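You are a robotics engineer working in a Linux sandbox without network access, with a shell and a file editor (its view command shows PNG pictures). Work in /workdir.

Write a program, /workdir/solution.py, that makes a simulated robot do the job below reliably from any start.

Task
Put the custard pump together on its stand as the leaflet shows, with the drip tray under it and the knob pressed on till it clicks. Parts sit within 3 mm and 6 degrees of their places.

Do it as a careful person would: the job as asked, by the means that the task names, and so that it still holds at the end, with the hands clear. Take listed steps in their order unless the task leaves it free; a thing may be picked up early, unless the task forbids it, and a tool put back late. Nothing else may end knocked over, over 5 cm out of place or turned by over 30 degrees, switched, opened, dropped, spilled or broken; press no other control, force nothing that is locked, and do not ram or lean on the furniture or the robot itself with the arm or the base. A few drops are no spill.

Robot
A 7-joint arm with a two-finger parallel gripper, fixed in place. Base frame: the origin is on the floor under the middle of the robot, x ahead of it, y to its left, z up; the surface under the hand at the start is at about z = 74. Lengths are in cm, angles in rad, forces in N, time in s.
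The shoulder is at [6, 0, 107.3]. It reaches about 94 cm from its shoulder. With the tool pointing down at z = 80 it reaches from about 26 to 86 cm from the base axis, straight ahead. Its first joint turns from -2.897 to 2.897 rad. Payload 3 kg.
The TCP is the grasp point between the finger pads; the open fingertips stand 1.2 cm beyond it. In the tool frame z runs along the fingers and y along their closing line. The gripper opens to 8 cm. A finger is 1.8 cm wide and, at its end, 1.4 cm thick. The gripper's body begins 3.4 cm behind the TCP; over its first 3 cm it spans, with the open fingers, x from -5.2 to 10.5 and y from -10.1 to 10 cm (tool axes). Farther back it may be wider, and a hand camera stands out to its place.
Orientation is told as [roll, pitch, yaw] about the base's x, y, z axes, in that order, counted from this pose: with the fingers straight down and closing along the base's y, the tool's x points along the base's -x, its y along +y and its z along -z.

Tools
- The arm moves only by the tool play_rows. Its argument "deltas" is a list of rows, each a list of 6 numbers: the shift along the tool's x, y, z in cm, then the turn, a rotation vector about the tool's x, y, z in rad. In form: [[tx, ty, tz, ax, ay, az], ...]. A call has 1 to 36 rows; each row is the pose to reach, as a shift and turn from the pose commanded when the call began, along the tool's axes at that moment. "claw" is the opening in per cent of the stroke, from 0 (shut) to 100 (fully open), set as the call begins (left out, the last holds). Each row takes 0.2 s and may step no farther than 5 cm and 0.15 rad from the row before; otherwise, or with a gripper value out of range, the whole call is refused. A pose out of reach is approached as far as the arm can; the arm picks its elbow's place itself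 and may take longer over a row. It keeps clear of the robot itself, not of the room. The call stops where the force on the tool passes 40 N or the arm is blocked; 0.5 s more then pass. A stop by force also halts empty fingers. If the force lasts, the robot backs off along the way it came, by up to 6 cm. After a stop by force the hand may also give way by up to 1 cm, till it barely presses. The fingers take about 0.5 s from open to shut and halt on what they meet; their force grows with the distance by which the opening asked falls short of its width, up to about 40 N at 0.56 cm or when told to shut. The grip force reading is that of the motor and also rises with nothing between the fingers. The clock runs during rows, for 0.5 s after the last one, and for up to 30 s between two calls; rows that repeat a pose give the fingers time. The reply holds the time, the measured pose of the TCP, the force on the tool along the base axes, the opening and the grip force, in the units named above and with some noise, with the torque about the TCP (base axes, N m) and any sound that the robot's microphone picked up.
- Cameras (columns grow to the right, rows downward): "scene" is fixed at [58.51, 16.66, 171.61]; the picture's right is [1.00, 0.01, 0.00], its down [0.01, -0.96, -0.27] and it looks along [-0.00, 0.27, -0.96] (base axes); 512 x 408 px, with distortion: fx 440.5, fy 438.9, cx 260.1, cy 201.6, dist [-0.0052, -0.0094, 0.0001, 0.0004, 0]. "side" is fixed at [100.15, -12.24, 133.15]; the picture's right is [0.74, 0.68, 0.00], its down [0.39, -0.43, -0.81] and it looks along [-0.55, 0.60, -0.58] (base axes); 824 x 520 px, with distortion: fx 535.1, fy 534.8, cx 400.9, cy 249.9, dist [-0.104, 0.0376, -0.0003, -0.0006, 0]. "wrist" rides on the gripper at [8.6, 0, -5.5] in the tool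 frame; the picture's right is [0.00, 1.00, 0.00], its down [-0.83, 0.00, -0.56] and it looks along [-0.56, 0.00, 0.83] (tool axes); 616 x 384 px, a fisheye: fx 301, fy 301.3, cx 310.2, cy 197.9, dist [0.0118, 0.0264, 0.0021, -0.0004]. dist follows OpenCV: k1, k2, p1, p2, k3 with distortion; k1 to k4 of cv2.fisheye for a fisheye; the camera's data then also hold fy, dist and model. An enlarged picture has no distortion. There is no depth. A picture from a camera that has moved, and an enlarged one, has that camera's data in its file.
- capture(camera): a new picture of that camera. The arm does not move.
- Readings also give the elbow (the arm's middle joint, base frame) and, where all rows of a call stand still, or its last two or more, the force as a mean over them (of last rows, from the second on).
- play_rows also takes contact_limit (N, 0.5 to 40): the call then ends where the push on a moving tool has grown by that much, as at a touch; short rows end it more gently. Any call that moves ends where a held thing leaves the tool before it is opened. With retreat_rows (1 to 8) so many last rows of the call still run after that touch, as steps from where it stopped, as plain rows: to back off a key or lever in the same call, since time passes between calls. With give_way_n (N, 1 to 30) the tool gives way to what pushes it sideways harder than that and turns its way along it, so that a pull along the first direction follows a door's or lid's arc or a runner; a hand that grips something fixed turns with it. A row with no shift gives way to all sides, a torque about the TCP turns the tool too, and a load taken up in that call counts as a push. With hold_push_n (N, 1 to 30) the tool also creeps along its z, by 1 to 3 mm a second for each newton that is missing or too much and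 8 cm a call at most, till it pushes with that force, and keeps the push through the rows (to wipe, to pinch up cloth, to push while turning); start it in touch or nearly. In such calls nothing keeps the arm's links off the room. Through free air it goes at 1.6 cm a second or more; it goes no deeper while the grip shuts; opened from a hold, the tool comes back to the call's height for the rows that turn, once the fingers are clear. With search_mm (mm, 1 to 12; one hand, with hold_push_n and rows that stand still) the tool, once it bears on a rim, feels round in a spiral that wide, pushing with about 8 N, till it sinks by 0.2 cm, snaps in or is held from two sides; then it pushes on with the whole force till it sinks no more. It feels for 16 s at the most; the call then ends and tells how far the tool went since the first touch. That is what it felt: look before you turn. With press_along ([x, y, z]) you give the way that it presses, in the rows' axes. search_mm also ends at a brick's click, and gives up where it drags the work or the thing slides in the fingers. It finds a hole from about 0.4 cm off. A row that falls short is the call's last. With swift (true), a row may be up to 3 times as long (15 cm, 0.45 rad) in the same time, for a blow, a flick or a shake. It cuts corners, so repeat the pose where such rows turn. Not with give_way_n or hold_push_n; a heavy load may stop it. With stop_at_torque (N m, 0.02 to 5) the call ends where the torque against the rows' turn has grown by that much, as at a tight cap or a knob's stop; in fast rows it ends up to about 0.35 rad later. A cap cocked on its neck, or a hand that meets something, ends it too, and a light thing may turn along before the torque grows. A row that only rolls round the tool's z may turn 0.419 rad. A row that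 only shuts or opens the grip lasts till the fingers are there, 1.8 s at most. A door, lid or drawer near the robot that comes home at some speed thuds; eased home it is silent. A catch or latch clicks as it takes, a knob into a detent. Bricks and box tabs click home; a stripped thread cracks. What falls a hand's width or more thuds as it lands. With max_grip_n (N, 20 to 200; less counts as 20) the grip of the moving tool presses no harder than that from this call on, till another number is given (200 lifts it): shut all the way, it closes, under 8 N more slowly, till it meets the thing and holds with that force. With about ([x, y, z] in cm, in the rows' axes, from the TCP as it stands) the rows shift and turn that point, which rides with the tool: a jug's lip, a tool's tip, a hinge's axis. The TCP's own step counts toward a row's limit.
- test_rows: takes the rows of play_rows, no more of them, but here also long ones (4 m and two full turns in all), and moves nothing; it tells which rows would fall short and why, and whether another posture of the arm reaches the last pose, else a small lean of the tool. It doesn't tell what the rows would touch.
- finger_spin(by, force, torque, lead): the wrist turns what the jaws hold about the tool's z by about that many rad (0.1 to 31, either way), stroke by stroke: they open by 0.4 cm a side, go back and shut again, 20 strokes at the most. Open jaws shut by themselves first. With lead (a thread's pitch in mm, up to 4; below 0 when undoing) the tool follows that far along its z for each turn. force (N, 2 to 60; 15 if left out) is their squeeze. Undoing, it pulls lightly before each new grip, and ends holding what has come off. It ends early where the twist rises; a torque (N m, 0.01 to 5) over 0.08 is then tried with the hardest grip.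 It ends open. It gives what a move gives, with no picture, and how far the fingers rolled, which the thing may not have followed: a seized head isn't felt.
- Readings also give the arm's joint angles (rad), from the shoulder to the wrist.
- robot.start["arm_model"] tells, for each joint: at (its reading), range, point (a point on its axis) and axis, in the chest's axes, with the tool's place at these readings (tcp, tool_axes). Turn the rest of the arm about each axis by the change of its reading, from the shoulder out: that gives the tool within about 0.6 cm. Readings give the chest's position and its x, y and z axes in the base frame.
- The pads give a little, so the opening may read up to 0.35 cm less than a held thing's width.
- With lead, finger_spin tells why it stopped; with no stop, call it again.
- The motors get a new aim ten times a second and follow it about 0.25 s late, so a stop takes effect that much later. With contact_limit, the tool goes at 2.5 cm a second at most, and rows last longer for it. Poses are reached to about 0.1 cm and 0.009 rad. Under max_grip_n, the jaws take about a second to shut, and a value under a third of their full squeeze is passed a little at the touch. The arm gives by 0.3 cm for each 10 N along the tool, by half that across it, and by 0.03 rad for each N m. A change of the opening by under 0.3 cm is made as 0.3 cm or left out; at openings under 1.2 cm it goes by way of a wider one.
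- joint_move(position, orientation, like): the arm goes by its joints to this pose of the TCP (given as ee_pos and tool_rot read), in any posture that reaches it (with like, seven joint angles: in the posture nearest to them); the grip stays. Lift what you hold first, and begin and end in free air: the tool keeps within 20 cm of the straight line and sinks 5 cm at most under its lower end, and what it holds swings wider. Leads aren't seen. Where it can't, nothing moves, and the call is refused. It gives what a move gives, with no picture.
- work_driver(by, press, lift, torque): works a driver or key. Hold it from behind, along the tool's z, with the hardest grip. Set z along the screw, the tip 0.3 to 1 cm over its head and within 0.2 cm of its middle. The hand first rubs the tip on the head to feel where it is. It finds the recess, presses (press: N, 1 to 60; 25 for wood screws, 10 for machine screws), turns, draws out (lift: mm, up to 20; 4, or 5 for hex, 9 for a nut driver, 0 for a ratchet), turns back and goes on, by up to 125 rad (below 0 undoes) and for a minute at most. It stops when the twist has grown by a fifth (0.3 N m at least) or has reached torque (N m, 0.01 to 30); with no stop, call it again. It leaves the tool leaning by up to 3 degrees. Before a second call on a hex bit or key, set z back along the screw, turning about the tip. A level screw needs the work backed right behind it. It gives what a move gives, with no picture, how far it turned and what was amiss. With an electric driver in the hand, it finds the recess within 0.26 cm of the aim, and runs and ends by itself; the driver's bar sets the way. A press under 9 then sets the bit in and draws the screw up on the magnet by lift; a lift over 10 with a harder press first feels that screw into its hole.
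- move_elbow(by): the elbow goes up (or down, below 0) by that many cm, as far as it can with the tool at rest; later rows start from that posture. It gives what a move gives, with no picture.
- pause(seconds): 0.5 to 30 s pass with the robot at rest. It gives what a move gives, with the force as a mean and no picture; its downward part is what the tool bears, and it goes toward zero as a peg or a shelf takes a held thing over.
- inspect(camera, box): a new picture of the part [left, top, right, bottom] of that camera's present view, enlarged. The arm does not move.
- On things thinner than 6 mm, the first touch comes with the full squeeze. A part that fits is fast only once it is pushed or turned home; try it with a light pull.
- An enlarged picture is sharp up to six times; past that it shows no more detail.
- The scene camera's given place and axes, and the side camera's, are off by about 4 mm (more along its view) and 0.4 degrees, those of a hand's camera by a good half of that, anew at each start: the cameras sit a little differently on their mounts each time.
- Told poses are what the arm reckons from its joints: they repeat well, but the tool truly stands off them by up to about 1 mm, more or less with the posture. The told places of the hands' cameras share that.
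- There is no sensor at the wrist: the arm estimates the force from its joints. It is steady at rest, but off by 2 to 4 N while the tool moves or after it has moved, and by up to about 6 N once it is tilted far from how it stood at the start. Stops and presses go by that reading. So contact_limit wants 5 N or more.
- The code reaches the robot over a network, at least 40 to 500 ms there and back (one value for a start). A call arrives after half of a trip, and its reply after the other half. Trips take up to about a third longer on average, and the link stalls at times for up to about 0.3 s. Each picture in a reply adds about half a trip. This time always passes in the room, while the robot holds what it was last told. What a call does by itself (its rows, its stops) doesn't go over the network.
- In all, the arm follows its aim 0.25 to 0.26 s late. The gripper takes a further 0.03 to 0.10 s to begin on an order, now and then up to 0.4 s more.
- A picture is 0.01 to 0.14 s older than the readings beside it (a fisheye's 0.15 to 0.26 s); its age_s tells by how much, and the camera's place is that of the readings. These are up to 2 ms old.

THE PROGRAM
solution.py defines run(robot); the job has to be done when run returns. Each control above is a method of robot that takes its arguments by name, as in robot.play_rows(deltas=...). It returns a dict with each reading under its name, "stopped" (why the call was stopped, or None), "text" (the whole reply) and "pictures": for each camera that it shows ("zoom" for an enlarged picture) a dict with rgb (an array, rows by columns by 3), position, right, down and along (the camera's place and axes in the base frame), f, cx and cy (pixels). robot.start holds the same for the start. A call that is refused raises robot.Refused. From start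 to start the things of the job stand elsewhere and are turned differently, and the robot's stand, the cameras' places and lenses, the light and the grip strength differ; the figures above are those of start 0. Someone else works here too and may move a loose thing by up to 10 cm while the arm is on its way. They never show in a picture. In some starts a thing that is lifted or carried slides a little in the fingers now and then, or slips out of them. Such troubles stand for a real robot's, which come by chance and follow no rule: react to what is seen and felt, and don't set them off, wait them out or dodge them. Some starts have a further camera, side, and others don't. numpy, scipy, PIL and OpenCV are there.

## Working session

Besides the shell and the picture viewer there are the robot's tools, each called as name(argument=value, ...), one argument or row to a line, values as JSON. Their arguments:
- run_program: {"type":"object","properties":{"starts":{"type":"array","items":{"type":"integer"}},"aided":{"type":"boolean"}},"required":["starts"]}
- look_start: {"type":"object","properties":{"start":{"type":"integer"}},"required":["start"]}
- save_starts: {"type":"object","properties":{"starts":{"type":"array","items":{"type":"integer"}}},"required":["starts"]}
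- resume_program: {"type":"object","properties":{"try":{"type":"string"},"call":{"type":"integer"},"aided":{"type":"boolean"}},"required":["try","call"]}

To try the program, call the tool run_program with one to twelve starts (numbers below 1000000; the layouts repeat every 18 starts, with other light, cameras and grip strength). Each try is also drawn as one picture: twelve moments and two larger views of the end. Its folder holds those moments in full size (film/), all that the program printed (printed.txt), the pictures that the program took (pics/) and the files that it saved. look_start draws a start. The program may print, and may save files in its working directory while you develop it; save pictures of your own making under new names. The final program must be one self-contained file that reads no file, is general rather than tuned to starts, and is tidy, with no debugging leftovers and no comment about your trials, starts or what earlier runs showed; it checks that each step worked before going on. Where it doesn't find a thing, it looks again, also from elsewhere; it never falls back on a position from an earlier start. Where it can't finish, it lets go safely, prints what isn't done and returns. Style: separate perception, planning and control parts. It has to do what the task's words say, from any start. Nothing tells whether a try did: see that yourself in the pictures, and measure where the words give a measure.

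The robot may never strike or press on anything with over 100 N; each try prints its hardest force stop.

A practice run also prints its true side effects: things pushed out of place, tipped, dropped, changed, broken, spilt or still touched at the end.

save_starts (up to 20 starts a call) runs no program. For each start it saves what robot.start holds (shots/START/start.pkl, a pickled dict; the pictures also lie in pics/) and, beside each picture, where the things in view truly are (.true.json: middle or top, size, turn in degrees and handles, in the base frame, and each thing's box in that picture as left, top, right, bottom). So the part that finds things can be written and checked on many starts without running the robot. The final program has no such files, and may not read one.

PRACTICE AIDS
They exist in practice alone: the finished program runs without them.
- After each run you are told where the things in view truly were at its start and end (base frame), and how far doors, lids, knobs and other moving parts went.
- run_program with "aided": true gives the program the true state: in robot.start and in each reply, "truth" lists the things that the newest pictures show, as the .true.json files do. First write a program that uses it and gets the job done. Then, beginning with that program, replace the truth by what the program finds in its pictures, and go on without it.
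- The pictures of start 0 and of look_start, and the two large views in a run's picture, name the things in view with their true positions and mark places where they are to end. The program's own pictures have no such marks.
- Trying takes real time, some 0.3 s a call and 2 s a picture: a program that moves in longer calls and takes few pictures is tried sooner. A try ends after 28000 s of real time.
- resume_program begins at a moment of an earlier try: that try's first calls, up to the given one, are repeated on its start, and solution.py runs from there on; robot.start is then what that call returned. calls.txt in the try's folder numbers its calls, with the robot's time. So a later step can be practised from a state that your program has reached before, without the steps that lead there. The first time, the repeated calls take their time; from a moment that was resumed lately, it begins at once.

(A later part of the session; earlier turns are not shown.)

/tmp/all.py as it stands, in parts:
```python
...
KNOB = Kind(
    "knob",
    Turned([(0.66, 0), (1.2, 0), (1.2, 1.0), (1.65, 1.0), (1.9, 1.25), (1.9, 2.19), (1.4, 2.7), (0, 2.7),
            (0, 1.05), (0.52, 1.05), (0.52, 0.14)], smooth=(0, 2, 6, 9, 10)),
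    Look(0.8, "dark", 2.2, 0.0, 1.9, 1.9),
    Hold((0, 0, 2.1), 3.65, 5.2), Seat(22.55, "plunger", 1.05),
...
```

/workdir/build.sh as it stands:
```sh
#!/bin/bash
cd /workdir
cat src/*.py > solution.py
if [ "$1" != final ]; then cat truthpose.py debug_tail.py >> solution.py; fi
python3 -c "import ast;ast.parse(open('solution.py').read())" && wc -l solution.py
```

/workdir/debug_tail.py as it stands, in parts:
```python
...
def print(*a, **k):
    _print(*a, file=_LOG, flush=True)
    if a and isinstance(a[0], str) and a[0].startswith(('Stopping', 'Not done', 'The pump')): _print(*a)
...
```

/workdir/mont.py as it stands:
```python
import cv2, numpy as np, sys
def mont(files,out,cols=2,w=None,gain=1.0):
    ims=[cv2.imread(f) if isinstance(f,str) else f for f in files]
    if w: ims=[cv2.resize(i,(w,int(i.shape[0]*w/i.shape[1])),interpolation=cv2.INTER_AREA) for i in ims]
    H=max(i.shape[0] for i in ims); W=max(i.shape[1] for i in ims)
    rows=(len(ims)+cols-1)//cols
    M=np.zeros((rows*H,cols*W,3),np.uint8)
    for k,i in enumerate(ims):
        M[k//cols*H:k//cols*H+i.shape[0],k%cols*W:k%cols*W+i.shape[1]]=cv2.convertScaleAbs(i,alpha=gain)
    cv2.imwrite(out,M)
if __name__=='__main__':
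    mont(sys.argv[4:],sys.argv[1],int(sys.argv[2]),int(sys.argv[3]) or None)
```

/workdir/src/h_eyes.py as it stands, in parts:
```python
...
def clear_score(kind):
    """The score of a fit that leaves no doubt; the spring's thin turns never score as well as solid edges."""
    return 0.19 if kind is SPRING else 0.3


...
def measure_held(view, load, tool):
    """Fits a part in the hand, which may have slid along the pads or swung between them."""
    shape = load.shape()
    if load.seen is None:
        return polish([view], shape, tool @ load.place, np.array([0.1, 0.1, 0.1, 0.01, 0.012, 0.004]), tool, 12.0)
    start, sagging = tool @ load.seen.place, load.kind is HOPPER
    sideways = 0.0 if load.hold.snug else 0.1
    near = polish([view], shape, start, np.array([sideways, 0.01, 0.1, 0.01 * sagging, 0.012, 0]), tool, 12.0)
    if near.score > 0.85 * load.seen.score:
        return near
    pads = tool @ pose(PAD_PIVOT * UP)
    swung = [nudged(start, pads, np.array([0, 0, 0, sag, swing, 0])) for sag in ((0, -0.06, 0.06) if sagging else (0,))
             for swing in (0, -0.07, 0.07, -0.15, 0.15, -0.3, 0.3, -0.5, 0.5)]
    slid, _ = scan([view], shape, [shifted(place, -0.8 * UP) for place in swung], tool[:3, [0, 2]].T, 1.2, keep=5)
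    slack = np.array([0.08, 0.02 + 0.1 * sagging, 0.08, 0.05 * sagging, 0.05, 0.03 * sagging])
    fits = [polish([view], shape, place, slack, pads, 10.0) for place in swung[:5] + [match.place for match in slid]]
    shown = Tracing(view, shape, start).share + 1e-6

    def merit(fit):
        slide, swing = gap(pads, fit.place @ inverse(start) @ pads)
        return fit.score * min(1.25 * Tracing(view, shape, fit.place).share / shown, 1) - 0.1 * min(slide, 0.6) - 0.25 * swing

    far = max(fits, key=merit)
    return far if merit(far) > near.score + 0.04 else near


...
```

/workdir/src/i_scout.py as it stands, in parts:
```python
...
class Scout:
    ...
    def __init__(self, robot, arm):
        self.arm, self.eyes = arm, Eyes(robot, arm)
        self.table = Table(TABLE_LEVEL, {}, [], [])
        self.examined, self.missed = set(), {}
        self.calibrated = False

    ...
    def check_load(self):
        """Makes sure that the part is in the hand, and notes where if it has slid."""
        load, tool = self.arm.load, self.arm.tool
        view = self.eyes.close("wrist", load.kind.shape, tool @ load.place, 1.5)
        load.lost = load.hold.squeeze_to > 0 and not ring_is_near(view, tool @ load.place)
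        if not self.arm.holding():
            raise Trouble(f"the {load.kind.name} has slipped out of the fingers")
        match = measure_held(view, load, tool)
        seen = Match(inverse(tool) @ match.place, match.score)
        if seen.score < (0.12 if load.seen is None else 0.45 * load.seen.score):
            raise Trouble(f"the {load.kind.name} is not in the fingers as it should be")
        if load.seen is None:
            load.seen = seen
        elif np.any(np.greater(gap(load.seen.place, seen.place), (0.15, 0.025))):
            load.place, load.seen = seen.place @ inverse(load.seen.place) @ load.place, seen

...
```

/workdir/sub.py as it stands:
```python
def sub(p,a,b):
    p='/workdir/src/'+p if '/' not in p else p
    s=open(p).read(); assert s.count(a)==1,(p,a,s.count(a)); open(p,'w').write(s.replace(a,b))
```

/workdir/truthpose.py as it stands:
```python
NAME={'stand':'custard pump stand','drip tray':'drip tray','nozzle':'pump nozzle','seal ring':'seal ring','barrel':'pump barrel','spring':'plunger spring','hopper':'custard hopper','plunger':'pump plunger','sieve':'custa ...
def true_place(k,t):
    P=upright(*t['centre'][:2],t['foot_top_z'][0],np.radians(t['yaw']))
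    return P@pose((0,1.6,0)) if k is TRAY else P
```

run_program(
  starts=[37,38,39,40,41,42,43,44,45,46,47,48],
)

```text
start 37: the program ran to its end; ended at 778 s after 392 calls; force stops 0; side effects: none; picture: runs/034_start37/film.png
truly, at the start (base frame, cm): custard pump stand middle [58.8, 44.6, 77.8], turned -45.0 degrees; drip tray middle [48.2, 29.8, 74.9], turned -65.0 degrees; pump nozzle middle [49.0, 50.4, 76.4], turned -123.0 degrees; seal ring middle [62.2, 25.5, 74.4], turned -151.0 degrees; pump barrel middle [83.4, 30.3, 76.6], turned 99.0 degrees; plunger spring middle [62.5, 16.6, 75.3], turned 162.0 degrees; custard hopper middle [43.6, 59.8, 77.6], turned -59.0 degrees; pump plunger middle [70.6, 31.3, 80.1], turned -40.0 degrees; custard sieve middle [27.2, 54.1, 75.0], turned -74.0 degrees; hopper lid middle [37.4, 40.5, 75.3], turned -93.0 degrees; plunger knob middle [68.5, 21.3, 75.3], turned -179.0 degrees
truly, at the end (base frame, cm): custard pump stand middle [58.8, 44.6, 77.8], turned -45.0 degrees; drip tray middle [56.3, 42.1, 76.4], turned -45.0 degrees; seal ring middle [57.4, 43.2, 82.0], turned -135.0 degrees; pump barrel middle [57.4, 43.1, 85.0], turned 119.0 degrees; custard hopper middle [57.3, 43.1, 89.8], turned -75.0 degrees; pump plunger middle [57.4, 43.1, 92.0], turned -11.0 degrees; custard sieve middle [57.4, 43.1, 91.9], turned -90.0 degrees; hopper lid middle [57.4, 43.1, 94.1], turned -93.0 degrees; plunger knob middle [57.4, 43.1, 97.9], turned -149.0 degrees; custard pump leaflet middle [73.5, 59.9, 87.3], turned -44.0 degrees; pump parts holder middle [68.4, 33.1, 75.1], turned -40.0 degrees
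truly, parts that move: pink tart box inner wall turns from 90 (shut) to 0 (open) degrees: -0 at the start, -0 to -0 on the way, -0 at the end
The pump is assembled and the knob has clicked.

start 38: the program ran to its end; ended at 619 s after 316 calls; force stops 0; side effects: none; picture: runs/034_start38/film.png
truly, at the start (base frame, cm): custard pump stand middle [54.4, 48.7, 77.8], turned -45.0 degrees; drip tray middle [45.1, 35.7, 74.9], turned -153.0 degrees; pump nozzle middle [73.3, 25.2, 76.4], turned 132.0 degrees; seal ring middle [65.1, 19.1, 74.4], turned -163.0 degrees; pump barrel middle [35.3, 45.2, 76.6], turned 0.0 degrees; plunger spring middle [70.4, 41.9, 75.3], turned -24.0 degrees; custard hopper middle [45.1, 60.7, 77.6], turned -41.0 degrees; pump plunger middle [65.2, 34.0, 80.1], turned -22.0 degrees; custard sieve middle [35.4, 68.2, 75.0], turned 44.0 degrees; hopper lid middle [26.4, 53.5, 75.3], turned 171.0 degrees; plunger knob middle [55.6, 21.9, 75.3], turned 154.0 degrees; pump parts holder middle [62.6, 35.0, 75.1], turned -22.0 degrees
truly, at the end (base frame, cm): custard pump stand middle [54.4, 48.7, 77.8], turned -45.0 degrees; drip tray middle [51.9, 46.2, 76.4], turned -45.0 degrees; seal ring middle [53.0, 47.3, 82.0], turned -144.0 degrees; pump barrel middle [53.0, 47.3, 85.0], turned -13.0 degrees; custard hopper middle [52.9, 47.3, 89.8], turned -57.0 degrees; pump plunger middle [52.9, 47.3, 92.0], turned 12.0 degrees; hopper lid middle [53.0, 47.3, 94.1], turned 141.0 degrees; plunger knob middle [52.9, 47.3, 97.9], turned 160.0 degrees; pump parts holder middle [62.6, 34.8, 75.1], turned -23.0 degrees; custard pump leaflet middle [70.8, 70.4, 87.3], turned -29.0 degrees
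truly, parts that move: pink tart box inner wall turns from 90 (shut) to 0 (open) degrees: -0 at the start, -0 to -0 on the way, -0 at the end; pink tart box wall top turns from 90 (shut) to 0 (open) degrees: -0 at the start, -0 to -0 on the way, -0 at the end
The pump is assembled and the knob has clicked.

start 39: the program ran to its end; ended at 534 s after 311 calls; force stops 0; side effects: none; picture: runs/034_start39/film.png
truly, at the start (base frame, cm): custard pump stand middle [63.0, 49.1, 77.8], turned -38.0 degrees; drip tray middle [52.9, 29.5, 74.9], turned 10.0 degrees; pump nozzle middle [59.7, 18.5, 76.4], turned -129.0 degrees; seal ring middle [64.9, 21.0, 74.4], turned -3.0 degrees; pump barrel middle [73.1, 23.8, 76.6], turned -122.0 degrees; plunger spring middle [88.5, 33.4, 75.3], turned -1.0 degrees; custard hopper middle [52.0, 64.3, 77.6], turned 157.0 degrees; pump plunger middle [80.5, 38.1, 80.1], turned -13.0 degrees; custard sieve middle [31.9, 61.5, 75.0], turned -54.0 degrees; hopper lid middle [40.4, 46.7, 75.3], turned 68.0 degrees; plunger knob middle [65.8, 35.4, 75.3], turned -48.0 degrees
truly, at the end (base frame, cm): custard pump stand middle [63.0, 49.1, 77.8], turned -38.0 degrees; drip tray middle [60.8, 46.3, 76.4], turned -38.0 degrees; pump nozzle middle [61.7, 47.5, 81.4], turned -104.0 degrees; seal ring middle [61.8, 47.5, 82.0], turned 10.0 degrees; pump barrel middle [61.7, 47.5, 85.0], turned -93.0 degrees; plunger spring middle [61.7, 47.6, 85.1], turned -64.0 degrees; custard hopper middle [61.7, 47.5, 89.8], turned 124.0 degrees; pump plunger middle [61.7, 47.5, 92.0], turned 0.0 degrees; custard sieve middle [61.8, 47.5, 91.9], turned -70.0 degrees; hopper lid middle [61.8, 47.5, 94.1],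 turned 53.0 degrees; plunger knob middle [61.7, 47.5, 97.9], turned -78.0 degrees; custard pump leaflet middle [85.3, 61.4, 87.3], turned -48.0 degrees; pump parts holder middle [77.8, 38.7, 75.1], turned -13.0 degrees
The pump is assembled and the knob has clicked.

start 40: the program ran to its end; ended at 472 s after 274 calls; force stops 0; side effects: none; picture: runs/034_start40/film.png
truly, at the start (base frame, cm): custard pump stand middle [29.0, 52.5, 77.8], turned 0.0 degrees; drip tray middle [50.0, 37.5, 74.9], turned 8.0 degrees; pump nozzle middle [48.6, 61.9, 76.4], turned 76.0 degrees; seal ring middle [58.5, 39.1, 74.4], turned 179.0 degrees; pump barrel middle [53.4, 49.7, 76.6], turned -155.0 degrees; plunger spring middle [39.5, 45.1, 75.3], turned -147.0 degrees; custard hopper middle [11.3, 41.7, 77.6], turned -83.0 degrees; pump plunger middle [47.2, 56.3, 80.1], turned 3.0 degrees; custard sieve middle [3.8, 67.5, 75.0], turned 132.0 degrees; hopper lid middle [27.4, 36.9, 75.3], turned -84.0 degrees; plunger knob middle [55.6, 58.8, 75.3], turned -130.0 degrees
truly, at the end (base frame, cm): custard pump stand middle [29.0, 52.5, 77.8], turned 0.0 degrees; drip tray middle [29.0, 49.0, 76.4], turned 0.0 degrees; pump nozzle middle [29.0, 50.5, 81.4], turned 31.0 degrees; seal ring middle [29.0, 50.5, 82.0], turned 176.0 degrees; pump barrel middle [29.0, 50.5, 85.0], turned 175.0 degrees; plunger spring middle [28.9, 50.4, 85.1], turned -95.0 degrees; custard hopper middle [29.0, 50.5, 89.8], turned -97.0 degrees; pump plunger middle [29.0, 50.5, 92.0], turned 15.0 degrees; custard sieve middle [29.0, 50.5, 91.9], turned 104.0 degrees; hopper lid middle [29.0, 50.5, 94.1], turned -85.0 degrees; plunger knob middle [29.0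, 50.5, 97.9], turned -115.0 degrees; pump parts holder middle [44.4, 56.2, 75.1], turned 3.0 degrees; custard pump leaflet middle [34.9, 80.1, 87.3], turned -15.0 degrees
The pump is assembled and the knob has clicked.

start 41: the program ran to its end; ended at 505 s after 261 calls; force stops 0; side effects: none; picture: runs/034_start41/film.png
truly, at the start (base frame, cm): custard pump stand middle [63.6, 35.3, 77.8], turned -45.0 degrees; drip tray middle [62.8, 8.4, 74.9], turned 40.0 degrees; pump nozzle middle [70.2, 24.5, 76.4], turned -136.0 degrees; seal ring middle [76.5, 8.9, 74.4], turned 7.0 degrees; pump barrel middle [68.5, 13.9, 76.6], turned -47.0 degrees; plunger spring middle [54.6, 19.4, 75.3], turned -117.0 degrees; custard hopper middle [52.5, 51.3, 77.6], turned 114.0 degrees; pump plunger middle [81.0, 28.8, 80.1], turned -33.0 degrees; custard sieve middle [34.0, 43.3, 75.0], turned 7.0 degrees; hopper lid middle [43.7, 30.1, 75.3], turned -73.0 degrees; plunger knob middle [73.7, 17.0, 75.3], turned -72.0 degrees
truly, at the end (base frame, cm): custard pump stand middle [63.6, 35.3, 77.8], turned -45.0 degrees; drip tray middle [61.1, 32.8, 76.4], turned -45.0 degrees; pump nozzle middle [62.2, 33.9, 81.4], turned -92.0 degrees; seal ring middle [62.2, 33.9, 82.0], turned 21.0 degrees; pump barrel middle [62.2, 33.9, 85.0], turned -32.0 degrees; plunger spring middle [62.2, 33.8, 85.1], turned -98.0 degrees; custard hopper middle [62.2, 33.8, 89.8], turned 100.0 degrees; pump plunger middle [62.2, 33.9, 92.0], turned -30.0 degrees; custard sieve middle [62.2, 33.9, 91.9], turned -22.0 degrees; hopper lid middle [62.3, 33.9, 94.1], turned -85.0 degrees; plunger knob middle [62.3, 33.9, 98.0], turned -27.0 degrees; custard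 pump leaflet middle [83.2, 51.1, 87.3], turned -37.0 degrees; pump parts holder middle [78.6, 30.3, 75.1], turned -33.0 degrees
The pump is assembled and the knob has clicked.

start 42: the program ran to its end; ended at 408 s after 267 calls; force stops 0; side effects: none; picture: runs/034_start42/film.png
truly, at the start (base frame, cm): custard pump stand middle [59.9, 39.1, 77.8], turned -49.0 degrees; drip tray middle [35.7, 36.1, 74.9], turned 35.0 degrees; pump nozzle middle [44.4, 43.4, 76.4], turned 71.0 degrees; seal ring middle [65.9, 8.2, 74.4], turned 20.0 degrees; pump barrel middle [63.3, 15.4, 76.6], turned 105.0 degrees; plunger spring middle [60.2, 23.9, 75.3], turned 18.0 degrees; custard hopper middle [48.0, 59.8, 77.6], turned 134.0 degrees; pump plunger middle [75.7, 22.8, 80.1], turned -42.0 degrees; custard sieve middle [36.5, 54.3, 75.0], turned 45.0 degrees; hopper lid middle [46.3, 25.5, 75.3], turned -17.0 degrees; plunger knob middle [79.2, 32.4, 75.3], turned -14.0 degrees
truly, at the end (base frame, cm): custard pump stand middle [59.9, 39.1, 77.8], turned -49.0 degrees; drip tray middle [57.2, 36.8, 76.4], turned -49.0 degrees; pump nozzle middle [58.4, 37.7, 81.4], turned 56.0 degrees; seal ring middle [58.4, 37.7, 82.0], turned 78.0 degrees; pump barrel middle [58.3, 37.7, 85.0], turned 119.0 degrees; plunger spring middle [58.4, 37.7, 85.1], turned 5.0 degrees; custard hopper middle [58.4, 37.7, 89.8], turned 121.0 degrees; pump plunger middle [58.4, 37.7, 92.0], turned -30.0 degrees; custard sieve middle [58.4, 37.7, 91.9], turned 4.0 degrees; hopper lid middle [58.4, 37.8, 94.1], turned -18.0 degrees; plunger knob middle [58.4, 37.7, 98.0], turned 106.0 degrees; custard pump leaflet middle [75.6, 58.3, 87.3], turned -47.0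 degrees; pump parts holder middle [73.6, 24.6, 75.1], turned -42.0 degrees
The pump is assembled and the knob has clicked.

start 43: the program ran to its end; ended at 471 s after 289 calls; force stops 0; side effects: none; picture: runs/034_start43/film.png
truly, at the start (base frame, cm): custard pump stand middle [56.3, 49.7, 77.8], turned 47.0 degrees; drip tray middle [60.3, 31.4, 74.9], turned -141.0 degrees; pump nozzle middle [77.9, 28.7, 76.4], turned -76.0 degrees; seal ring middle [66.4, 38.8, 74.4], turned -91.0 degrees; pump barrel middle [68.6, 22.1, 76.6], turned -9.0 degrees; plunger spring middle [44.1, 34.8, 75.3], turned 168.0 degrees; custard hopper middle [45.6, 61.2, 77.6], turned -51.0 degrees; pump plunger middle [78.1, 40.6, 80.1], turned -51.0 degrees; custard sieve middle [30.7, 67.4, 75.0], turned -154.0 degrees; hopper lid middle [35.4, 51.2, 75.3], turned 137.0 degrees; plunger knob middle [62.3, 58.9, 75.3], turned 139.0 degrees; tartlet middle [73.8, 12.3, 75.5], turned 135.0 degrees; tartlet middle [79.8, 18.2, 75.5], turned -175.0 degrees
truly, at the end (base frame, cm): custard pump stand middle [56.3, 49.7, 77.8], turned 47.0 degrees; drip tray middle [58.9, 47.2, 76.4], turned 47.0 degrees; pump nozzle middle [57.8, 48.3, 81.4], turned -76.0 degrees; seal ring middle [57.8, 48.3, 82.0], turned -32.0 degrees; pump barrel middle [57.9, 48.4, 85.0], turned 21.0 degrees; plunger spring middle [57.9, 48.3, 85.1], turned 163.0 degrees; custard hopper middle [57.9, 48.4, 89.8], turned -66.0 degrees; pump plunger middle [57.9, 48.4, 92.0], turned -31.0 degrees; custard sieve middle [57.9, 48.4, 91.9], turned 177.0 degrees; hopper lid middle [57.9, 48.4, 94.1], turned 107.0 degrees; plunger knob middle [57.9, 48.4, 98.0], turned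 -41.0 degrees; custard pump leaflet middle [73.8, 71.9, 87.3], turned -33.0 degrees; pump parts holder middle [76.3, 42.7, 75.1], turned -51.0 degrees
The pump is assembled and the knob has clicked.

start 44: the program ran to its end; ended at 1295 s after 667 calls; force stops 0; side effects: none; picture: runs/034_start44/film.png
truly, at the start (base frame, cm): custard pump stand middle [59.7, 38.1, 77.8], turned -45.0 degrees; drip tray middle [56.8, 14.1, 74.9], turned 67.0 degrees; pump nozzle middle [45.4, 30.4, 76.4], turned 136.0 degrees; seal ring middle [64.2, 26.8, 74.4], turned -94.0 degrees; pump barrel middle [74.4, 12.3, 76.6], turned -113.0 degrees; plunger spring middle [41.4, 24.8, 75.3], turned -23.0 degrees; custard hopper middle [46.1, 56.9, 77.6], turned 119.0 degrees; pump plunger middle [77.6, 31.7, 80.1], turned -49.0 degrees; custard sieve middle [29.6, 51.3, 75.0], turned 17.0 degrees; hopper lid middle [37.9, 39.5, 75.3], turned -40.0 degrees; plunger knob middle [82.6, 26.1, 75.3], turned -80.0 degrees; pump parts holder middle [75.8, 33.8, 75.1], turned -49.0 degrees
truly, at the end (base frame, cm): custard pump stand middle [59.7, 38.1, 77.8], turned -45.0 degrees; drip tray middle [57.1, 35.5, 76.4], turned -45.0 degrees; seal ring middle [58.3, 36.7, 82.0], turned -83.0 degrees; pump barrel middle [58.3, 36.6, 85.0], turned -97.0 degrees; custard hopper middle [58.2, 36.7, 89.8], turned 103.0 degrees; pump plunger middle [58.2, 36.6, 92.0], turned -48.0 degrees; hopper lid middle [58.1, 36.6, 94.1], turned -55.0 degrees; plunger knob middle [82.6, 25.9, 75.3], turned -94.0 degrees; pump parts holder middle [75.9, 33.6, 75.1], turned -50.0 degrees; tartlet middle [91.6, 16.0, 75.5], turned -75.0 degrees; tartlet middle [85.7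, 10.0, 75.5], turned -125.0 degrees; custard pump leaflet middle [83.1, 47.3, 87.3], turned -45.0 degrees; narrow tray middle [82.7, 7.1, 74.4], turned -45.0 degrees; tartlet middle [79.8, 4.1, 75.5], turned -175.0 degrees; tartlet middle [73.8, -1.8, 75.5], turned 135.0 degrees; pink tart box inner wall middle [89.7, -2.7, 74.1], turned to -0.0 degrees (shut 90.0, open 0.0)
truly, parts that move: pink tart box inner wall turns from 90 (shut) to 0 (open) degrees: -0 at the start, -0 to -0 on the way, -0 at the end
Stopping: the knob is not in the fingers as it should be.
Not done: fitting the knob.

start 45: the program ran to its end; ended at 708 s after 399 calls; force stops 0; side effects: none; picture: runs/034_start45/film.png
truly, at the start (base frame, cm): custard pump stand middle [60.1, 46.2, 77.8], turned -37.0 degrees; drip tray middle [58.1, 22.0, 74.9], turned 170.0 degrees; pump nozzle middle [73.0, 21.7, 76.4], turned 52.0 degrees; seal ring middle [64.8, 11.6, 74.4], turned 6.0 degrees; pump barrel middle [77.3, 25.0, 76.6], turned -91.0 degrees; plunger spring middle [77.4, 37.9, 75.3], turned 153.0 degrees; custard hopper middle [47.6, 59.9, 77.6], turned -49.0 degrees; pump plunger middle [72.6, 33.5, 80.1], turned -51.0 degrees; custard sieve middle [35.8, 53.3, 75.0], turned -138.0 degrees; hopper lid middle [44.2, 32.4, 75.3], turned -89.0 degrees; plunger knob middle [82.5, 31.8, 75.3], turned 94.0 degrees; tartlet middle [73.8, 5.2, 75.5], turned 135.0 degrees
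truly, at the end (base frame, cm): custard pump stand middle [60.1, 46.2, 77.8], turned -37.0 degrees; drip tray middle [58.0, 43.4, 76.4], turned -37.0 degrees; seal ring middle [58.9, 44.6, 82.0], turned 33.0 degrees; pump barrel middle [58.9, 44.5, 85.0], turned -31.0 degrees; custard hopper middle [58.9, 44.6, 89.8], turned -64.0 degrees; pump plunger middle [58.9, 44.6, 92.0], turned 123.0 degrees; custard sieve middle [58.9, 44.6, 91.9], turned -154.0 degrees; hopper lid middle [59.0, 44.6, 94.1], turned -89.0 degrees; plunger knob middle [58.9, 44.6, 97.9], turned 109.0 degrees; custard pump leaflet middle [80.6, 58.5, 87.3], turned -50.0 degrees; pump parts holder middle [70.8, 35.7, 75.1], turned -50.0 degrees
The pump is assembled and the knob has clicked.

start 46: the program ran to its end; ended at 433 s after 288 calls; force stops 0; side effects: none; picture: runs/034_start46/film.png
truly, at the start (base frame, cm): custard pump stand middle [61.1, 39.0, 77.8], turned -136.0 degrees; drip tray middle [65.9, 18.7, 74.9], turned -110.0 degrees; pump nozzle middle [76.2, 33.7, 76.4], turned -131.0 degrees; seal ring middle [51.8, 17.8, 74.4], turned -147.0 degrees; pump barrel middle [85.7, 22.3, 76.6], turned -27.0 degrees; plunger spring middle [78.9, 11.0, 75.3], turned -142.0 degrees; custard hopper middle [46.4, 54.9, 77.6], turned -149.0 degrees; pump plunger middle [74.9, 26.1, 80.1], turned -35.0 degrees; custard sieve middle [31.9, 45.3, 75.0], turned -53.0 degrees; hopper lid middle [44.0, 36.6, 75.3], turned -42.0 degrees; plunger knob middle [73.4, 7.7, 75.3], turned 137.0 degrees
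truly, at the end (base frame, cm): custard pump stand middle [61.1, 39.0, 77.8], turned -136.0 degrees; drip tray middle [58.6, 41.6, 76.4], turned -137.0 degrees; pump nozzle middle [59.7, 40.4, 81.4], turned -143.0 degrees; seal ring middle [59.7, 40.5, 82.0], turned -119.0 degrees; pump barrel middle [59.7, 40.5, 85.0], turned -12.0 degrees; plunger spring middle [59.7, 40.5, 85.1], turned -115.0 degrees; custard hopper middle [59.7, 40.5, 89.8], turned -168.0 degrees; pump plunger middle [59.8, 40.5, 92.0], turned -28.0 degrees; custard sieve middle [59.8, 40.5, 91.9], turned -82.0 degrees; hopper lid middle [59.8, 40.5, 94.1], turned -38.0 degrees; plunger knob middle [59.8, 40.5, 98.0], turned 168.0 degrees; custard pump leaflet middle [73.0, 56.9, 87.3], turned -41.0 degrees; pump parts holder middle [72.5, 27.9, 75.1], turned -35.0 degrees
The pump is assembled and the knob has clicked.

start 47: the program ran to its end; ended at 490 s after 293 calls; force stops 0; side effects: none; picture: runs/034_start47/film.png
truly, at the start (base frame, cm): custard pump stand middle [53.4, 35.1, 77.8], turned -49.0 degrees; drip tray middle [42.7, 22.3, 74.9], turned -170.0 degrees; pump nozzle middle [74.5, 21.8, 76.4], turned -16.0 degrees; seal ring middle [51.9, 5.4, 74.4], turned 144.0 degrees; pump barrel middle [56.6, 9.7, 76.6], turned 7.0 degrees; plunger spring middle [62.5, 14.6, 75.3], turned 110.0 degrees; custard hopper middle [43.3, 45.7, 77.6], turned -43.0 degrees; pump plunger middle [71.3, 26.3, 80.1], turned -35.0 degrees; custard sieve middle [36.3, 61.7, 75.0], turned -101.0 degrees; hopper lid middle [24.2, 41.5, 75.3], turned -153.0 degrees; plunger knob middle [64.6, 5.5, 75.3], turned -139.0 degrees; tartlet middle [70.3, -5.4, 75.5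], turned 135.0 degrees; tartlet middle [76.2, 0.6, 75.5], turned -175.0 degrees; narrow tray middle [79.2, 3.5, 74.4], turned -45.0 degrees; tartlet middle [82.2, 6.5, 75.5], turned -125.0 degrees; pump parts holder middle [69.0, 27.9, 75.1], turned -35.0 degrees
truly, at the end (base frame, cm): custard pump stand middle [53.4, 35.1, 77.8], turned -49.0 degrees; drip tray middle [50.7, 32.7, 76.4], turned -49.0 degrees; pump nozzle middle [51.9, 33.8, 81.4], turned 44.0 degrees; seal ring middle [52.0, 33.8, 82.0], turned 159.0 degrees; pump barrel middle [52.0, 33.8, 85.0], turned 19.0 degrees; plunger spring middle [51.9, 33.7, 85.1], turned 129.0 degrees; custard hopper middle [52.0, 33.8, 89.8], turned -62.0 degrees; pump plunger middle [52.0, 33.8, 92.0], turned -30.0 degrees; custard sieve middle [52.0, 33.8, 91.9], turned -130.0 degrees; hopper lid middle [52.0, 33.8, 94.1], turned 178.0 degrees; plunger knob middle [52.0, 33.8, 98.0], turned -113.0 degrees; custard pump leaflet middle [74.6, 51.7, 87.3], turned -33.0 degrees; pump parts holder middle [69.0, 27.9, 75.1], turned -35.0 degrees
The pump is assembled and the knob has clicked.

start 48: the program ran to its end; ended at 651 s after 323 calls; force stops 0; side effects: none; picture: runs/034_start48/film.png
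truly, at the start (base frame, cm): custard pump stand middle [51.5, 39.1, 77.8], turned -43.0 degrees; drip tray middle [61.1, 18.0, 74.9], turned 132.0 degrees; pump nozzle middle [39.7, 31.9, 76.4], turned 75.0 degrees; seal ring middle [39.9, 31.7, 74.4], turned -125.0 degrees; pump barrel middle [73.7, 24.7, 76.6], turned -90.0 degrees; plunger spring middle [45.4, 22.1, 75.3], turned -99.0 degrees; custard hopper middle [39.1, 47.3, 77.6], turned -52.0 degrees; pump plunger middle [69.8, 31.0, 80.1], turned -46.0 degrees; custard sieve middle [28.2, 55.3, 75.0], turned -44.0 degrees; hopper lid middle [23.8, 39.9, 75.3], turned -144.0 degrees; plunger knob middle [29.9, 31.8, 75.3], turned 59.0 degrees
truly, at the end (base frame, cm): custard pump stand middle [51.5, 39.1, 77.8], turned -43.0 degrees; drip tray middle [49.1, 36.5, 76.4], turned -43.0 degrees; pump nozzle middle [50.1, 37.6, 81.4], turned 76.0 degrees; seal ring middle [50.1, 37.6, 82.0], turned -127.0 degrees; pump barrel middle [50.2, 37.6, 85.0], turned -135.0 degrees; plunger spring middle [50.2, 37.7, 85.1], turned -81.0 degrees; custard hopper middle [50.1, 37.6, 89.8], turned -66.0 degrees; pump plunger middle [50.2, 37.6, 92.0], turned -32.0 degrees; custard sieve middle [50.2, 37.6, 91.9], turned -73.0 degrees; hopper lid middle [50.2, 37.6, 94.1], turned -159.0 degrees; plunger knob middle [50.2, 37.6, 97.9], turned 43.0 degrees; custard pump leaflet middle [66.5, 55.8, 87.3], turned -42.0 degrees; pump parts holder middle [68.0, 33.0, 75.1], turned -46.0 degrees
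The pump is assembled and the knob has clicked.
```

```bash
cd /workdir && sed -i 's/\\|heard: thud//' S && N=9 W=90 ./S 034; grep -a "held knob" runs/034_start44/log.txt | head -5 | cut -c1-120; ls runs/034_start44/fit_*knob* | head -4
```

```text
== 034_start37 real time 964 cpu 171
Looking again: the nozzle has slipped out of the fingers.
PUT_ASIDE nozzle (after #93)
PUT_ASIDE nozzle (after #145)
Looking again: the fingers did not close on the sieve.
== 034_start38 real time 842 cpu 133
PUT_ASIDE drip tray (after #41)
Looking again: the knob has slipped out of the fingers.
== 034_start39 real time 748 cpu 99
PUT_ASIDE plunger (after #130)
PUT_ASIDE spring (after #148)
== 034_start40 real time 674 cpu 92
== 034_start41 real time 686 cpu 87
== 034_start42 real time 616 cpu 85
== 034_start43 real time 664 cpu 92
PUT_ASIDE knob (after #37)
TAMP seal ring (after #124)
== 034_start44 real time 1314 cpu 321
Looking again: the fingers did not close on the seal ring.
Looking again: the knob is not in the fingers as it should be.
Stopping: the knob is not in the fingers as it should be.
== 034_start45 real time 938 cpu 182
PUT_ASIDE drip tray (after #43)
PUT_ASIDE plunger (after #151)
Looking again: the plunger has slipped out of the fingers.
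PUT_ASIDE plunger (after #248)
PUT_ASIDE plunger (after #285)
== 034_start46 real time 619 cpu 78
== 034_start47 real time 815 cpu 140
PUT_ASIDE drip tray (after #38)
Looking again: the drip tray has slipped out of the fingers.
== 034_start48 real time 897 cpu 159
PUT_ASIDE drip tray (after #41)
Looking again: the hopper is not where it was.
   held knob 0.09/0.00 slid [-0.04 -0.01  0.02] turn [ 0.06  0.14 -0.  ] at [82.67 26.14 73.94] tilt 0.3 nom at [82.64 2
   held knob 0.09/0.00 slid [-0.04 -0.   -0.01] turn [-0.11  0.36  0.  ] at [82.47 25.98 73.94] tilt 0.4 nom at [82.44 2
   held knob 0.09/0.00 slid [-0.08 -0.01 -0.01] turn [ 0.29  0.16 -0.01] at [82.59 26.01 73.95] tilt 0.3 nom at [82.54 2
   held knob 0.09/0.00 slid [-0.07 -0.01  0.01] turn [-0.29  0.34  0.01] at [82.49 25.96 73.94] tilt 0.4 nom at [82.45 2
   held knob 0.08/0.00 slid [-0.03  0.01 -0.  ] turn [-0.16  0.23  0.  ] at [82.42 25.92 73.95] tilt 0.4 nom at [82.41 2
runs/034_start44/fit_278_knob.jpg
runs/034_start44/fit_283_held_knob.jpg
runs/034_start44/fit_305_fallen_knob.jpg
runs/034_start44/fit_307_fallen_knob.jpg
```

```bash
cd /workdir && grep -a -B3 "the hopper is not where" runs/034_start48/log.txt | cut -c1-130; grep -a -B12 -A3 "^TAMP" runs/034_start43/log.txt | grep -av "neigh\|inspect" | cut -c1-140; python3 mont.py /tmp/m.png 3 440 runs/034_start44/fit_278_knob.jpg runs/034_start44/fit_283_held_knob.jpg runs/034_start48/fit_*neigh*; grep -ah "   held .*/0.00" runs/03[34]*/log.txt | sed 's/   held //; s/\/0.00.*//' | awk '{v=$NF; $NF=""; a[$0]=a[$0]" "v} END{for(k in a) print k a[k]}' | python3 -c "
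import sys,re
for l in sys.stdin:
    v=sorted(map(float,re.findall(r'-?\d\.\d+',l))); print(re.match('[a-z ]+',l).group(),v[:3],v[-22:-16],v[-1])"
```

```text
     neigh #77 holder 0.42 share 0.97 scale 12 moved 0.24 cpu 0.6
     neigh #77 plunger 0.38 share 0.83 scale 15 moved 0.22 cpu 0.4
     neigh #77 hopper 0.01 share 0.56 scale 19 moved 1.33 cpu 0.4
Looking again: the hopper is not where it was.
   resting nozzle 0.45 moved [-0.01  0.02  0.02] at [57.8  48.26 78.99] tilt 0.0
  #118 capture wrist
  #119 play_[4]  t208 [58.89, 47.31, 89.15] F[-1.1, 0.2, 0.8] w0.86/27 q3=0.18 
  #120 play_[5]  t209 [58.89, 47.26, 85.78] F[-2.1, -0.7, -0.1] w0.86/27 q3=0.17 
  #121 play_[7] {'contact_limit': 7} t211 [58.91, 47.31, 85.1] F[-1.4, -1.5, 6.2] w0.86/27 q3=0.17 
  #122 play_[1] {'claw': 18.12} t213 [58.91, 47.32, 85.09] F[-0.9, -0.5, -0.2] w1.46/0 q3=0.17 
  #123 play_[8]  t215 [58.87, 47.34, 91.68] F[-1.8, 0.1, -0.6] w1.46/0 q3=0.18 
   seated seal ring 0.20 off seat [0.   0.02 1.43] at [57.8  48.28 83.01] tilt 0.8
TAMP seal ring (after #124)
  #125 play_[1] {'claw': 33.75} t217 [58.87, 47.33, 91.69] F[-2.0, 0.2, -0.6] w2.66/0 q3=0.18 
  #126 play_[4]  t218 [57.83, 48.24, 89.69] F[-0.7, 0.4, 0.1] w2.66/0 q3=0.18 
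  #127 play_[22] {'contact_limit': 7} t223 [57.9, 48.24, 83.63] F[1.7, -0.2, 3.0] w2.66/0 q3=0.17 
lid   [0.44, 0.44, 0.45] [0.44, 0.44, 0.45, 0.45, 0.45] 0.49
plunger   [0.32, 0.35, 0.35] [0.35, 0.36, 0.36, 0.36, 0.37, 0.37] 0.48
sieve   [0.41, 0.42, 0.42] [0.41, 0.42, 0.42, 0.42, 0.42, 0.42] 0.45
barrel   [0.37, 0.37, 0.38] [0.37, 0.37, 0.38, 0.39, 0.41] 0.47
spring   [0.21, 0.21, 0.24] [0.21, 0.21, 0.24, 0.25, 0.25] 0.32
drip tray   [0.31, 0.39, 0.39] [0.4, 0.4, 0.4, 0.41, 0.41, 0.42] 0.53
knob   [0.07, 0.08, 0.08] [0.14, 0.15, 0.15, 0.16, 0.17, 0.17] 0.35
hopper   [0.31, 0.41, 0.41] [0.31, 0.41, 0.41, 0.41, 0.43, 0.44] 0.48
nozzle   [0.25, 0.26, 0.36] [0.38, 0.39, 0.39, 0.39, 0.39, 0.4] 0.45
seal ring   [0.45, 0.46, 0.46] [0.45, 0.46, 0.46, 0.47] 0.5
```

View /tmp/m.png

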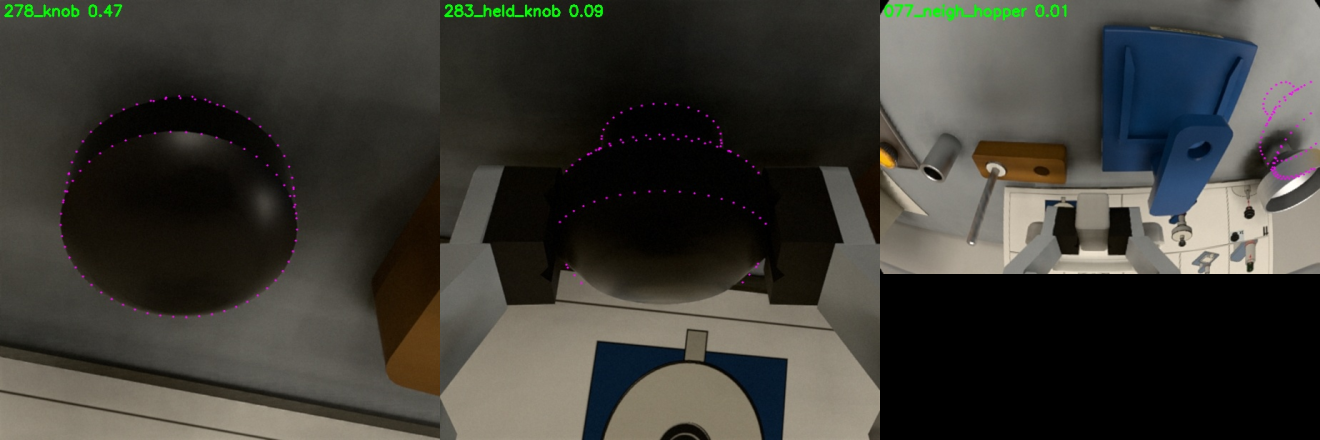

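```bash
cd /workdir && grep -ah "   held knob" runs/03[34]*/log.txt | grep -av "/0.00" | awk '{printf "%s ", $3}'; echo; W=150 ./L 034 48 | sed 's/ q3=[-0-9.]*//; s/ F\[[^]]*\]//' | awk '/#59 /{f=1} f{print} /HOME True drip/{exit}' | grep -av "neigh" | head -40
```

```text
0.40/0.29 0.26/0.20 0.27/0.15 0.30/0.24 0.25/0.17 0.27/0.22 0.54/0.28 0.24/0.14 0.41/0.35 0.27/0.20 0.29/0.22 0.24/0.18 0.13/0.22 0.35/0.32 0.46/0.34 0.42/0.27 0.26/0.19 0.35/0.15 0.31/0.20 0.24/0.17 0.27/0.16 
  #59 play_[15] {'contact_limit': 7} t111 [62.57, 20.63, 75.8] w0.22/42 
  #60 play_[1] {'claw': 25.0} t113 [62.57, 20.64, 75.82] w2.02/0 
  #61 play_[8]  t115 [62.57, 20.69, 82.85] w2.02/0 
   resting drip tray 0.49 moved [ 0.02  0.01 -0.03] at [59.95 17.83 74.  ] tilt 0.0
   preparation None cpu 2.2
FIT drip tray (after #62)
PICK drip tray (after #62)
  #63 play_[1] {'claw': 40.0} t121 [62.57, 20.69, 82.85] w3.20/0 
   resting drip tray 0.47 moved [-0.01  0.01 -0.01] at [59.94 17.84 73.99] tilt 0.0
  #68 play_[5]  t131 [55.87, 13.38, 80.1] w3.20/0 
  #69 play_[11] {'contact_limit': 7} t134 [55.8, 13.46, 75.66] w3.20/0 
  #70 play_[1] {'claw': 0.0} t136 [55.8, 13.46, 75.68] w1.33/42 
   held drip tray 0.43/0.00 slid [-0.07 -0.04 -0.01] turn [ 0.19 -0.33  0.04] at [59.93 17.94 74.02] tilt 0.4 nom at [59.86 17.92 73.99] 
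  #72 play_[6]  t139 [55.89, 13.42, 79.12] w1.33/42 
  #74 play_[11]  t145 [54.87, 32.44, 87.26] w1.33/42 
   held drip tray 0.35/0.43 slid [ 0.05  0.   -0.01] turn [ 0.   -0.25 -0.  ] at [58.99 36.87 85.58] tilt 0.4 nom at [58.94 36.88 85.55] 
   resting stand 0.35 moved [-0.06 -0.1   0.  ] at [51.48 39.08 74.03] tilt 0.0
Looking again: the hopper is not where it was.
FREE_HAND  (after #77)
  #78 play_[11]  t156 [55.86, 13.43, 79.64] w1.33/42 
  #79 play_[15] {'contact_limit': 7} t160 [55.88, 13.46, 75.65] w1.33/42 
  #80 play_[1] {'claw': 40.0} t161 [55.87, 13.45, 75.64] w3.20/0 
  #81 play_[8]  t163 [55.85, 13.44, 82.66] w3.20/0 
SURVEY drip tray (after #81)
  #82 play_[10]  t166 [55.95, 13.42, 105.99] w3.20/0 
  #85 play_[1] {'claw': 100.0} t172 [1.87, 31.72, 106.06] w7.99/0 
   resting plunger 0.42 moved [ 0.  0. -0.] at [69.95 31.16 74.52] tilt 0.0
   resting plunger 0.02 moved [ 0.07 -0.2   0.  ] at [66.23 34.94 74.53] tilt 0.0
   strays drip tray 0.30@[60. 18.] 0.29@[24. 16.] 0.11@[22. 41.] true None
   strays drip tray 0.24@[59. 17.] 0.17@[42. 60.] true None
EXAMINE drip tray (after #92)
  #95 play_[10]  t192 [60.04, 17.95, 85.0] w7.99/0 
   fallen drip tray 0.55 lead [60.  17.9 74. ] at [59.97 17.85 74.03] tilt 0.0 cpu 44
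   preparation None cpu 3.4
FIT drip tray (after #98)
PICK drip tray (after #98)
  #99 play_[1] {'claw': 40.0} t230 [59.94, 17.89, 84.96] w3.20/0 
  #101 play_[4]  t235 [55.93, 13.47, 82.69] w3.20/0 
   resting drip tray 0.47 moved [-0.01 -0.02 -0.03] at [59.96 17.83 74.  ] tilt 0.0
  #104 play_[5]  t240 [55.86, 13.47, 80.21] w3.20/0 
```

```bash
cd /workdir && grep -a -A14 "   held knob 0.13" runs/03[34]*/log.txt | grep -av "neigh\|inspect" | sed 's/ q3=[-0-9.]*//; s/runs.//; s/.log.txt//' | cut -c1-170; f=$(ls runs/034_start38/fit_*held_knob.jpg); python3 mont.py /tmp/m.png 4 330 $f
```

```text
034_start40:   held knob 0.13/0.22 slid [ 0.03  0.   -0.05] turn [-0.    0.05  0.  ] at [ 29.09  50.55 101.55] tilt 0.3 nom at [ 29.03  50.49 101.54] 
034_start40-   rod 0.41 at [28.97 50.44 86.41] tilt 0.3
034_start40-  #266 capture wrist
034_start40-  #267 play_[4]  t458 [29.12, 50.64, 103.68] F[0.2, 0.8, -3.6] w3.67/32 
034_start40-  #268 play_[5]  t460 [29.1, 50.66, 100.28] F[-0.2, 0.4, -2.7] w3.67/32 
034_start40-  #269 play_[8] {'contact_limit': 7} t462 [29.12, 50.69, 98.98] F[-0.8, 0.5, -4.2] w3.67/32 
034_start40-  #270 play_[18] {'contact_limit': 20} t465 [29.11, 50.67, 98.69] F[1.3, 0.7, -2.2] w3.67/32 heard: snap | stopped in row 11: CONTACT
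034_start40-  #271 play_[1] {'claw': 65.0} t466 [29.07, 50.63, 98.66] F[0.6, 1.5, -3.5] w5.18/0 
034_start40-  #272 play_[9]  t468 [29.09, 50.67, 106.2] F[-0.2, 0.9, -5.2] w5.18/0 
034_start40-   seated knob 0.53 off seat [0.   0.03 0.02] at [28.97 50.47 96.54] tilt 0.1
034_start40-   HOME True knob
034_start40-WITHDRAW  (after #273)
034_start40-FREE_HAND  (after #273)
```

View /tmp/m.png

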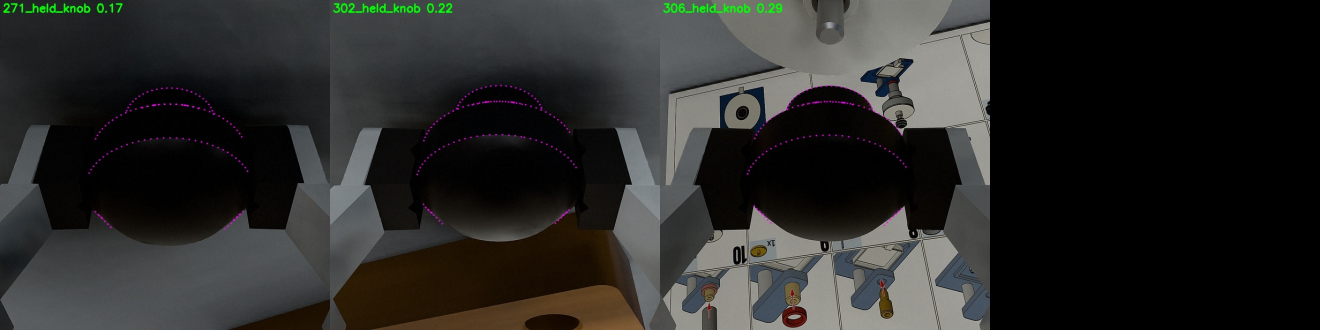

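```bash
cd /workdir && python3 - <<'EOF'
from sub import sub
sub('i_scout.py', '''        if seen.score < (0.12 if load.seen is None else 0.45 * load.seen.score):
            raise''', '''        least = (0.12 if load.seen is None else 0.45 * load.seen.score) / (1 + self.regrips[load.kind])
        if seen.score < least and load.kind is not KNOB:
            self.regrips[load.kind] += 1
            raise''')
sub('i_scout.py', '''        """Makes sure that the part is in the hand, and notes where if it has slid."""
''', '''        """Makes sure that the part is in the hand, and notes where if it has slid.

        The black knob need not show its edges: in the hand's shadow only the fingers' opening tells of it.
        """
''')
sub('i_scout.py', "self.examined, self.missed = set(), {}", "self.examined, self.missed, self.regrips = set(), {}, Counter()")
sub('h_eyes.py', "if near.score > 0.85 * load.seen.score:", "if near.score > 0.85 * max(load.seen.score, clear_score(load.kind)):")
EOF
cat > margins.py <<'EOF'
import sys,re,glob,numpy as np
from collections import defaultdict
D=defaultdict(list)
for f in glob.glob('/workdir/runs/%s*/log.txt'%sys.argv[1]):
    for l in open(f,errors='ignore'):
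        m=re.match(r'   (resting|seated|rod) ?([a-z ]*?) ?(-?\d\.\d+)',l)
        if m and not (m[1]=='resting' and m[2]=='plunger'): D[m[1]+' '+m[2]].append(float(m[3]))
        m=re.match(r'   shares green \[(.*)\]',l)
        if m: v=list(map(float,m[1].split())); D['green mouth'].append(round(np.mean(v[:3]),2)); D['green -rim'].append(-v[3])
        m=re.search(r'wobble (.*)',l)
        if m: D['-wobble'].append(-float(m[1]))
for k in sorted(D): print(k,len(D[k]),*sorted(D[k])[:4],'|',np.median(D[k]).round(2))
EOF
python3 margins.py "03[34]"
```

```text
-wobble 20 -0.068 -0.062 -0.058 -0.051 | -0.03
green -rim 20 -0.0 -0.0 -0.0 -0.0 | 0.0
green mouth 20 0.86 0.87 0.89 0.89 | 0.92
resting barrel 61 0.38 0.39 0.4 0.4 | 0.49
resting drip tray 35 0.41 0.42 0.43 0.44 | 0.48
resting hopper 46 0.38 0.39 0.43 0.44 | 0.48
resting knob 37 0.44 0.44 0.45 0.45 | 0.48
resting lid 21 0.45 0.48 0.48 0.48 | 0.5
resting nozzle 66 0.31 0.34 0.36 0.41 | 0.49
resting seal ring 24 0.5 0.5 0.5 0.51 | 0.52
resting sieve 24 0.43 0.43 0.43 0.44 | 0.46
resting spring 22 0.27 0.28 0.29 0.29 | 0.31
resting stand 42 0.3 0.31 0.31 0.32 | 0.36
rod  59 0.36 0.36 0.37 0.37 | 0.46
seated barrel 20 0.43 0.43 0.47 0.48 | 0.5
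seated drip tray 20 0.43 0.43 0.44 0.44 | 0.45
seated hopper 20 0.41 0.42 0.42 0.43 | 0.45
seated knob 19 0.47 0.52 0.53 0.53 | 0.56
seated lid 20 0.33 0.33 0.33 0.34 | 0.35
seated nozzle 20 0.4 0.45 0.45 0.45 | 0.48
seated plunger 20 0.39 0.41 0.41 0.42 | 0.44
seated seal ring 21 0.2 0.48 0.48 0.48 | 0.52
seated sieve 20 0.24 0.24 0.25 0.26 | 0.29
```

```bash
cd /workdir && ./build.sh
```

```text
2621 solution.py
```

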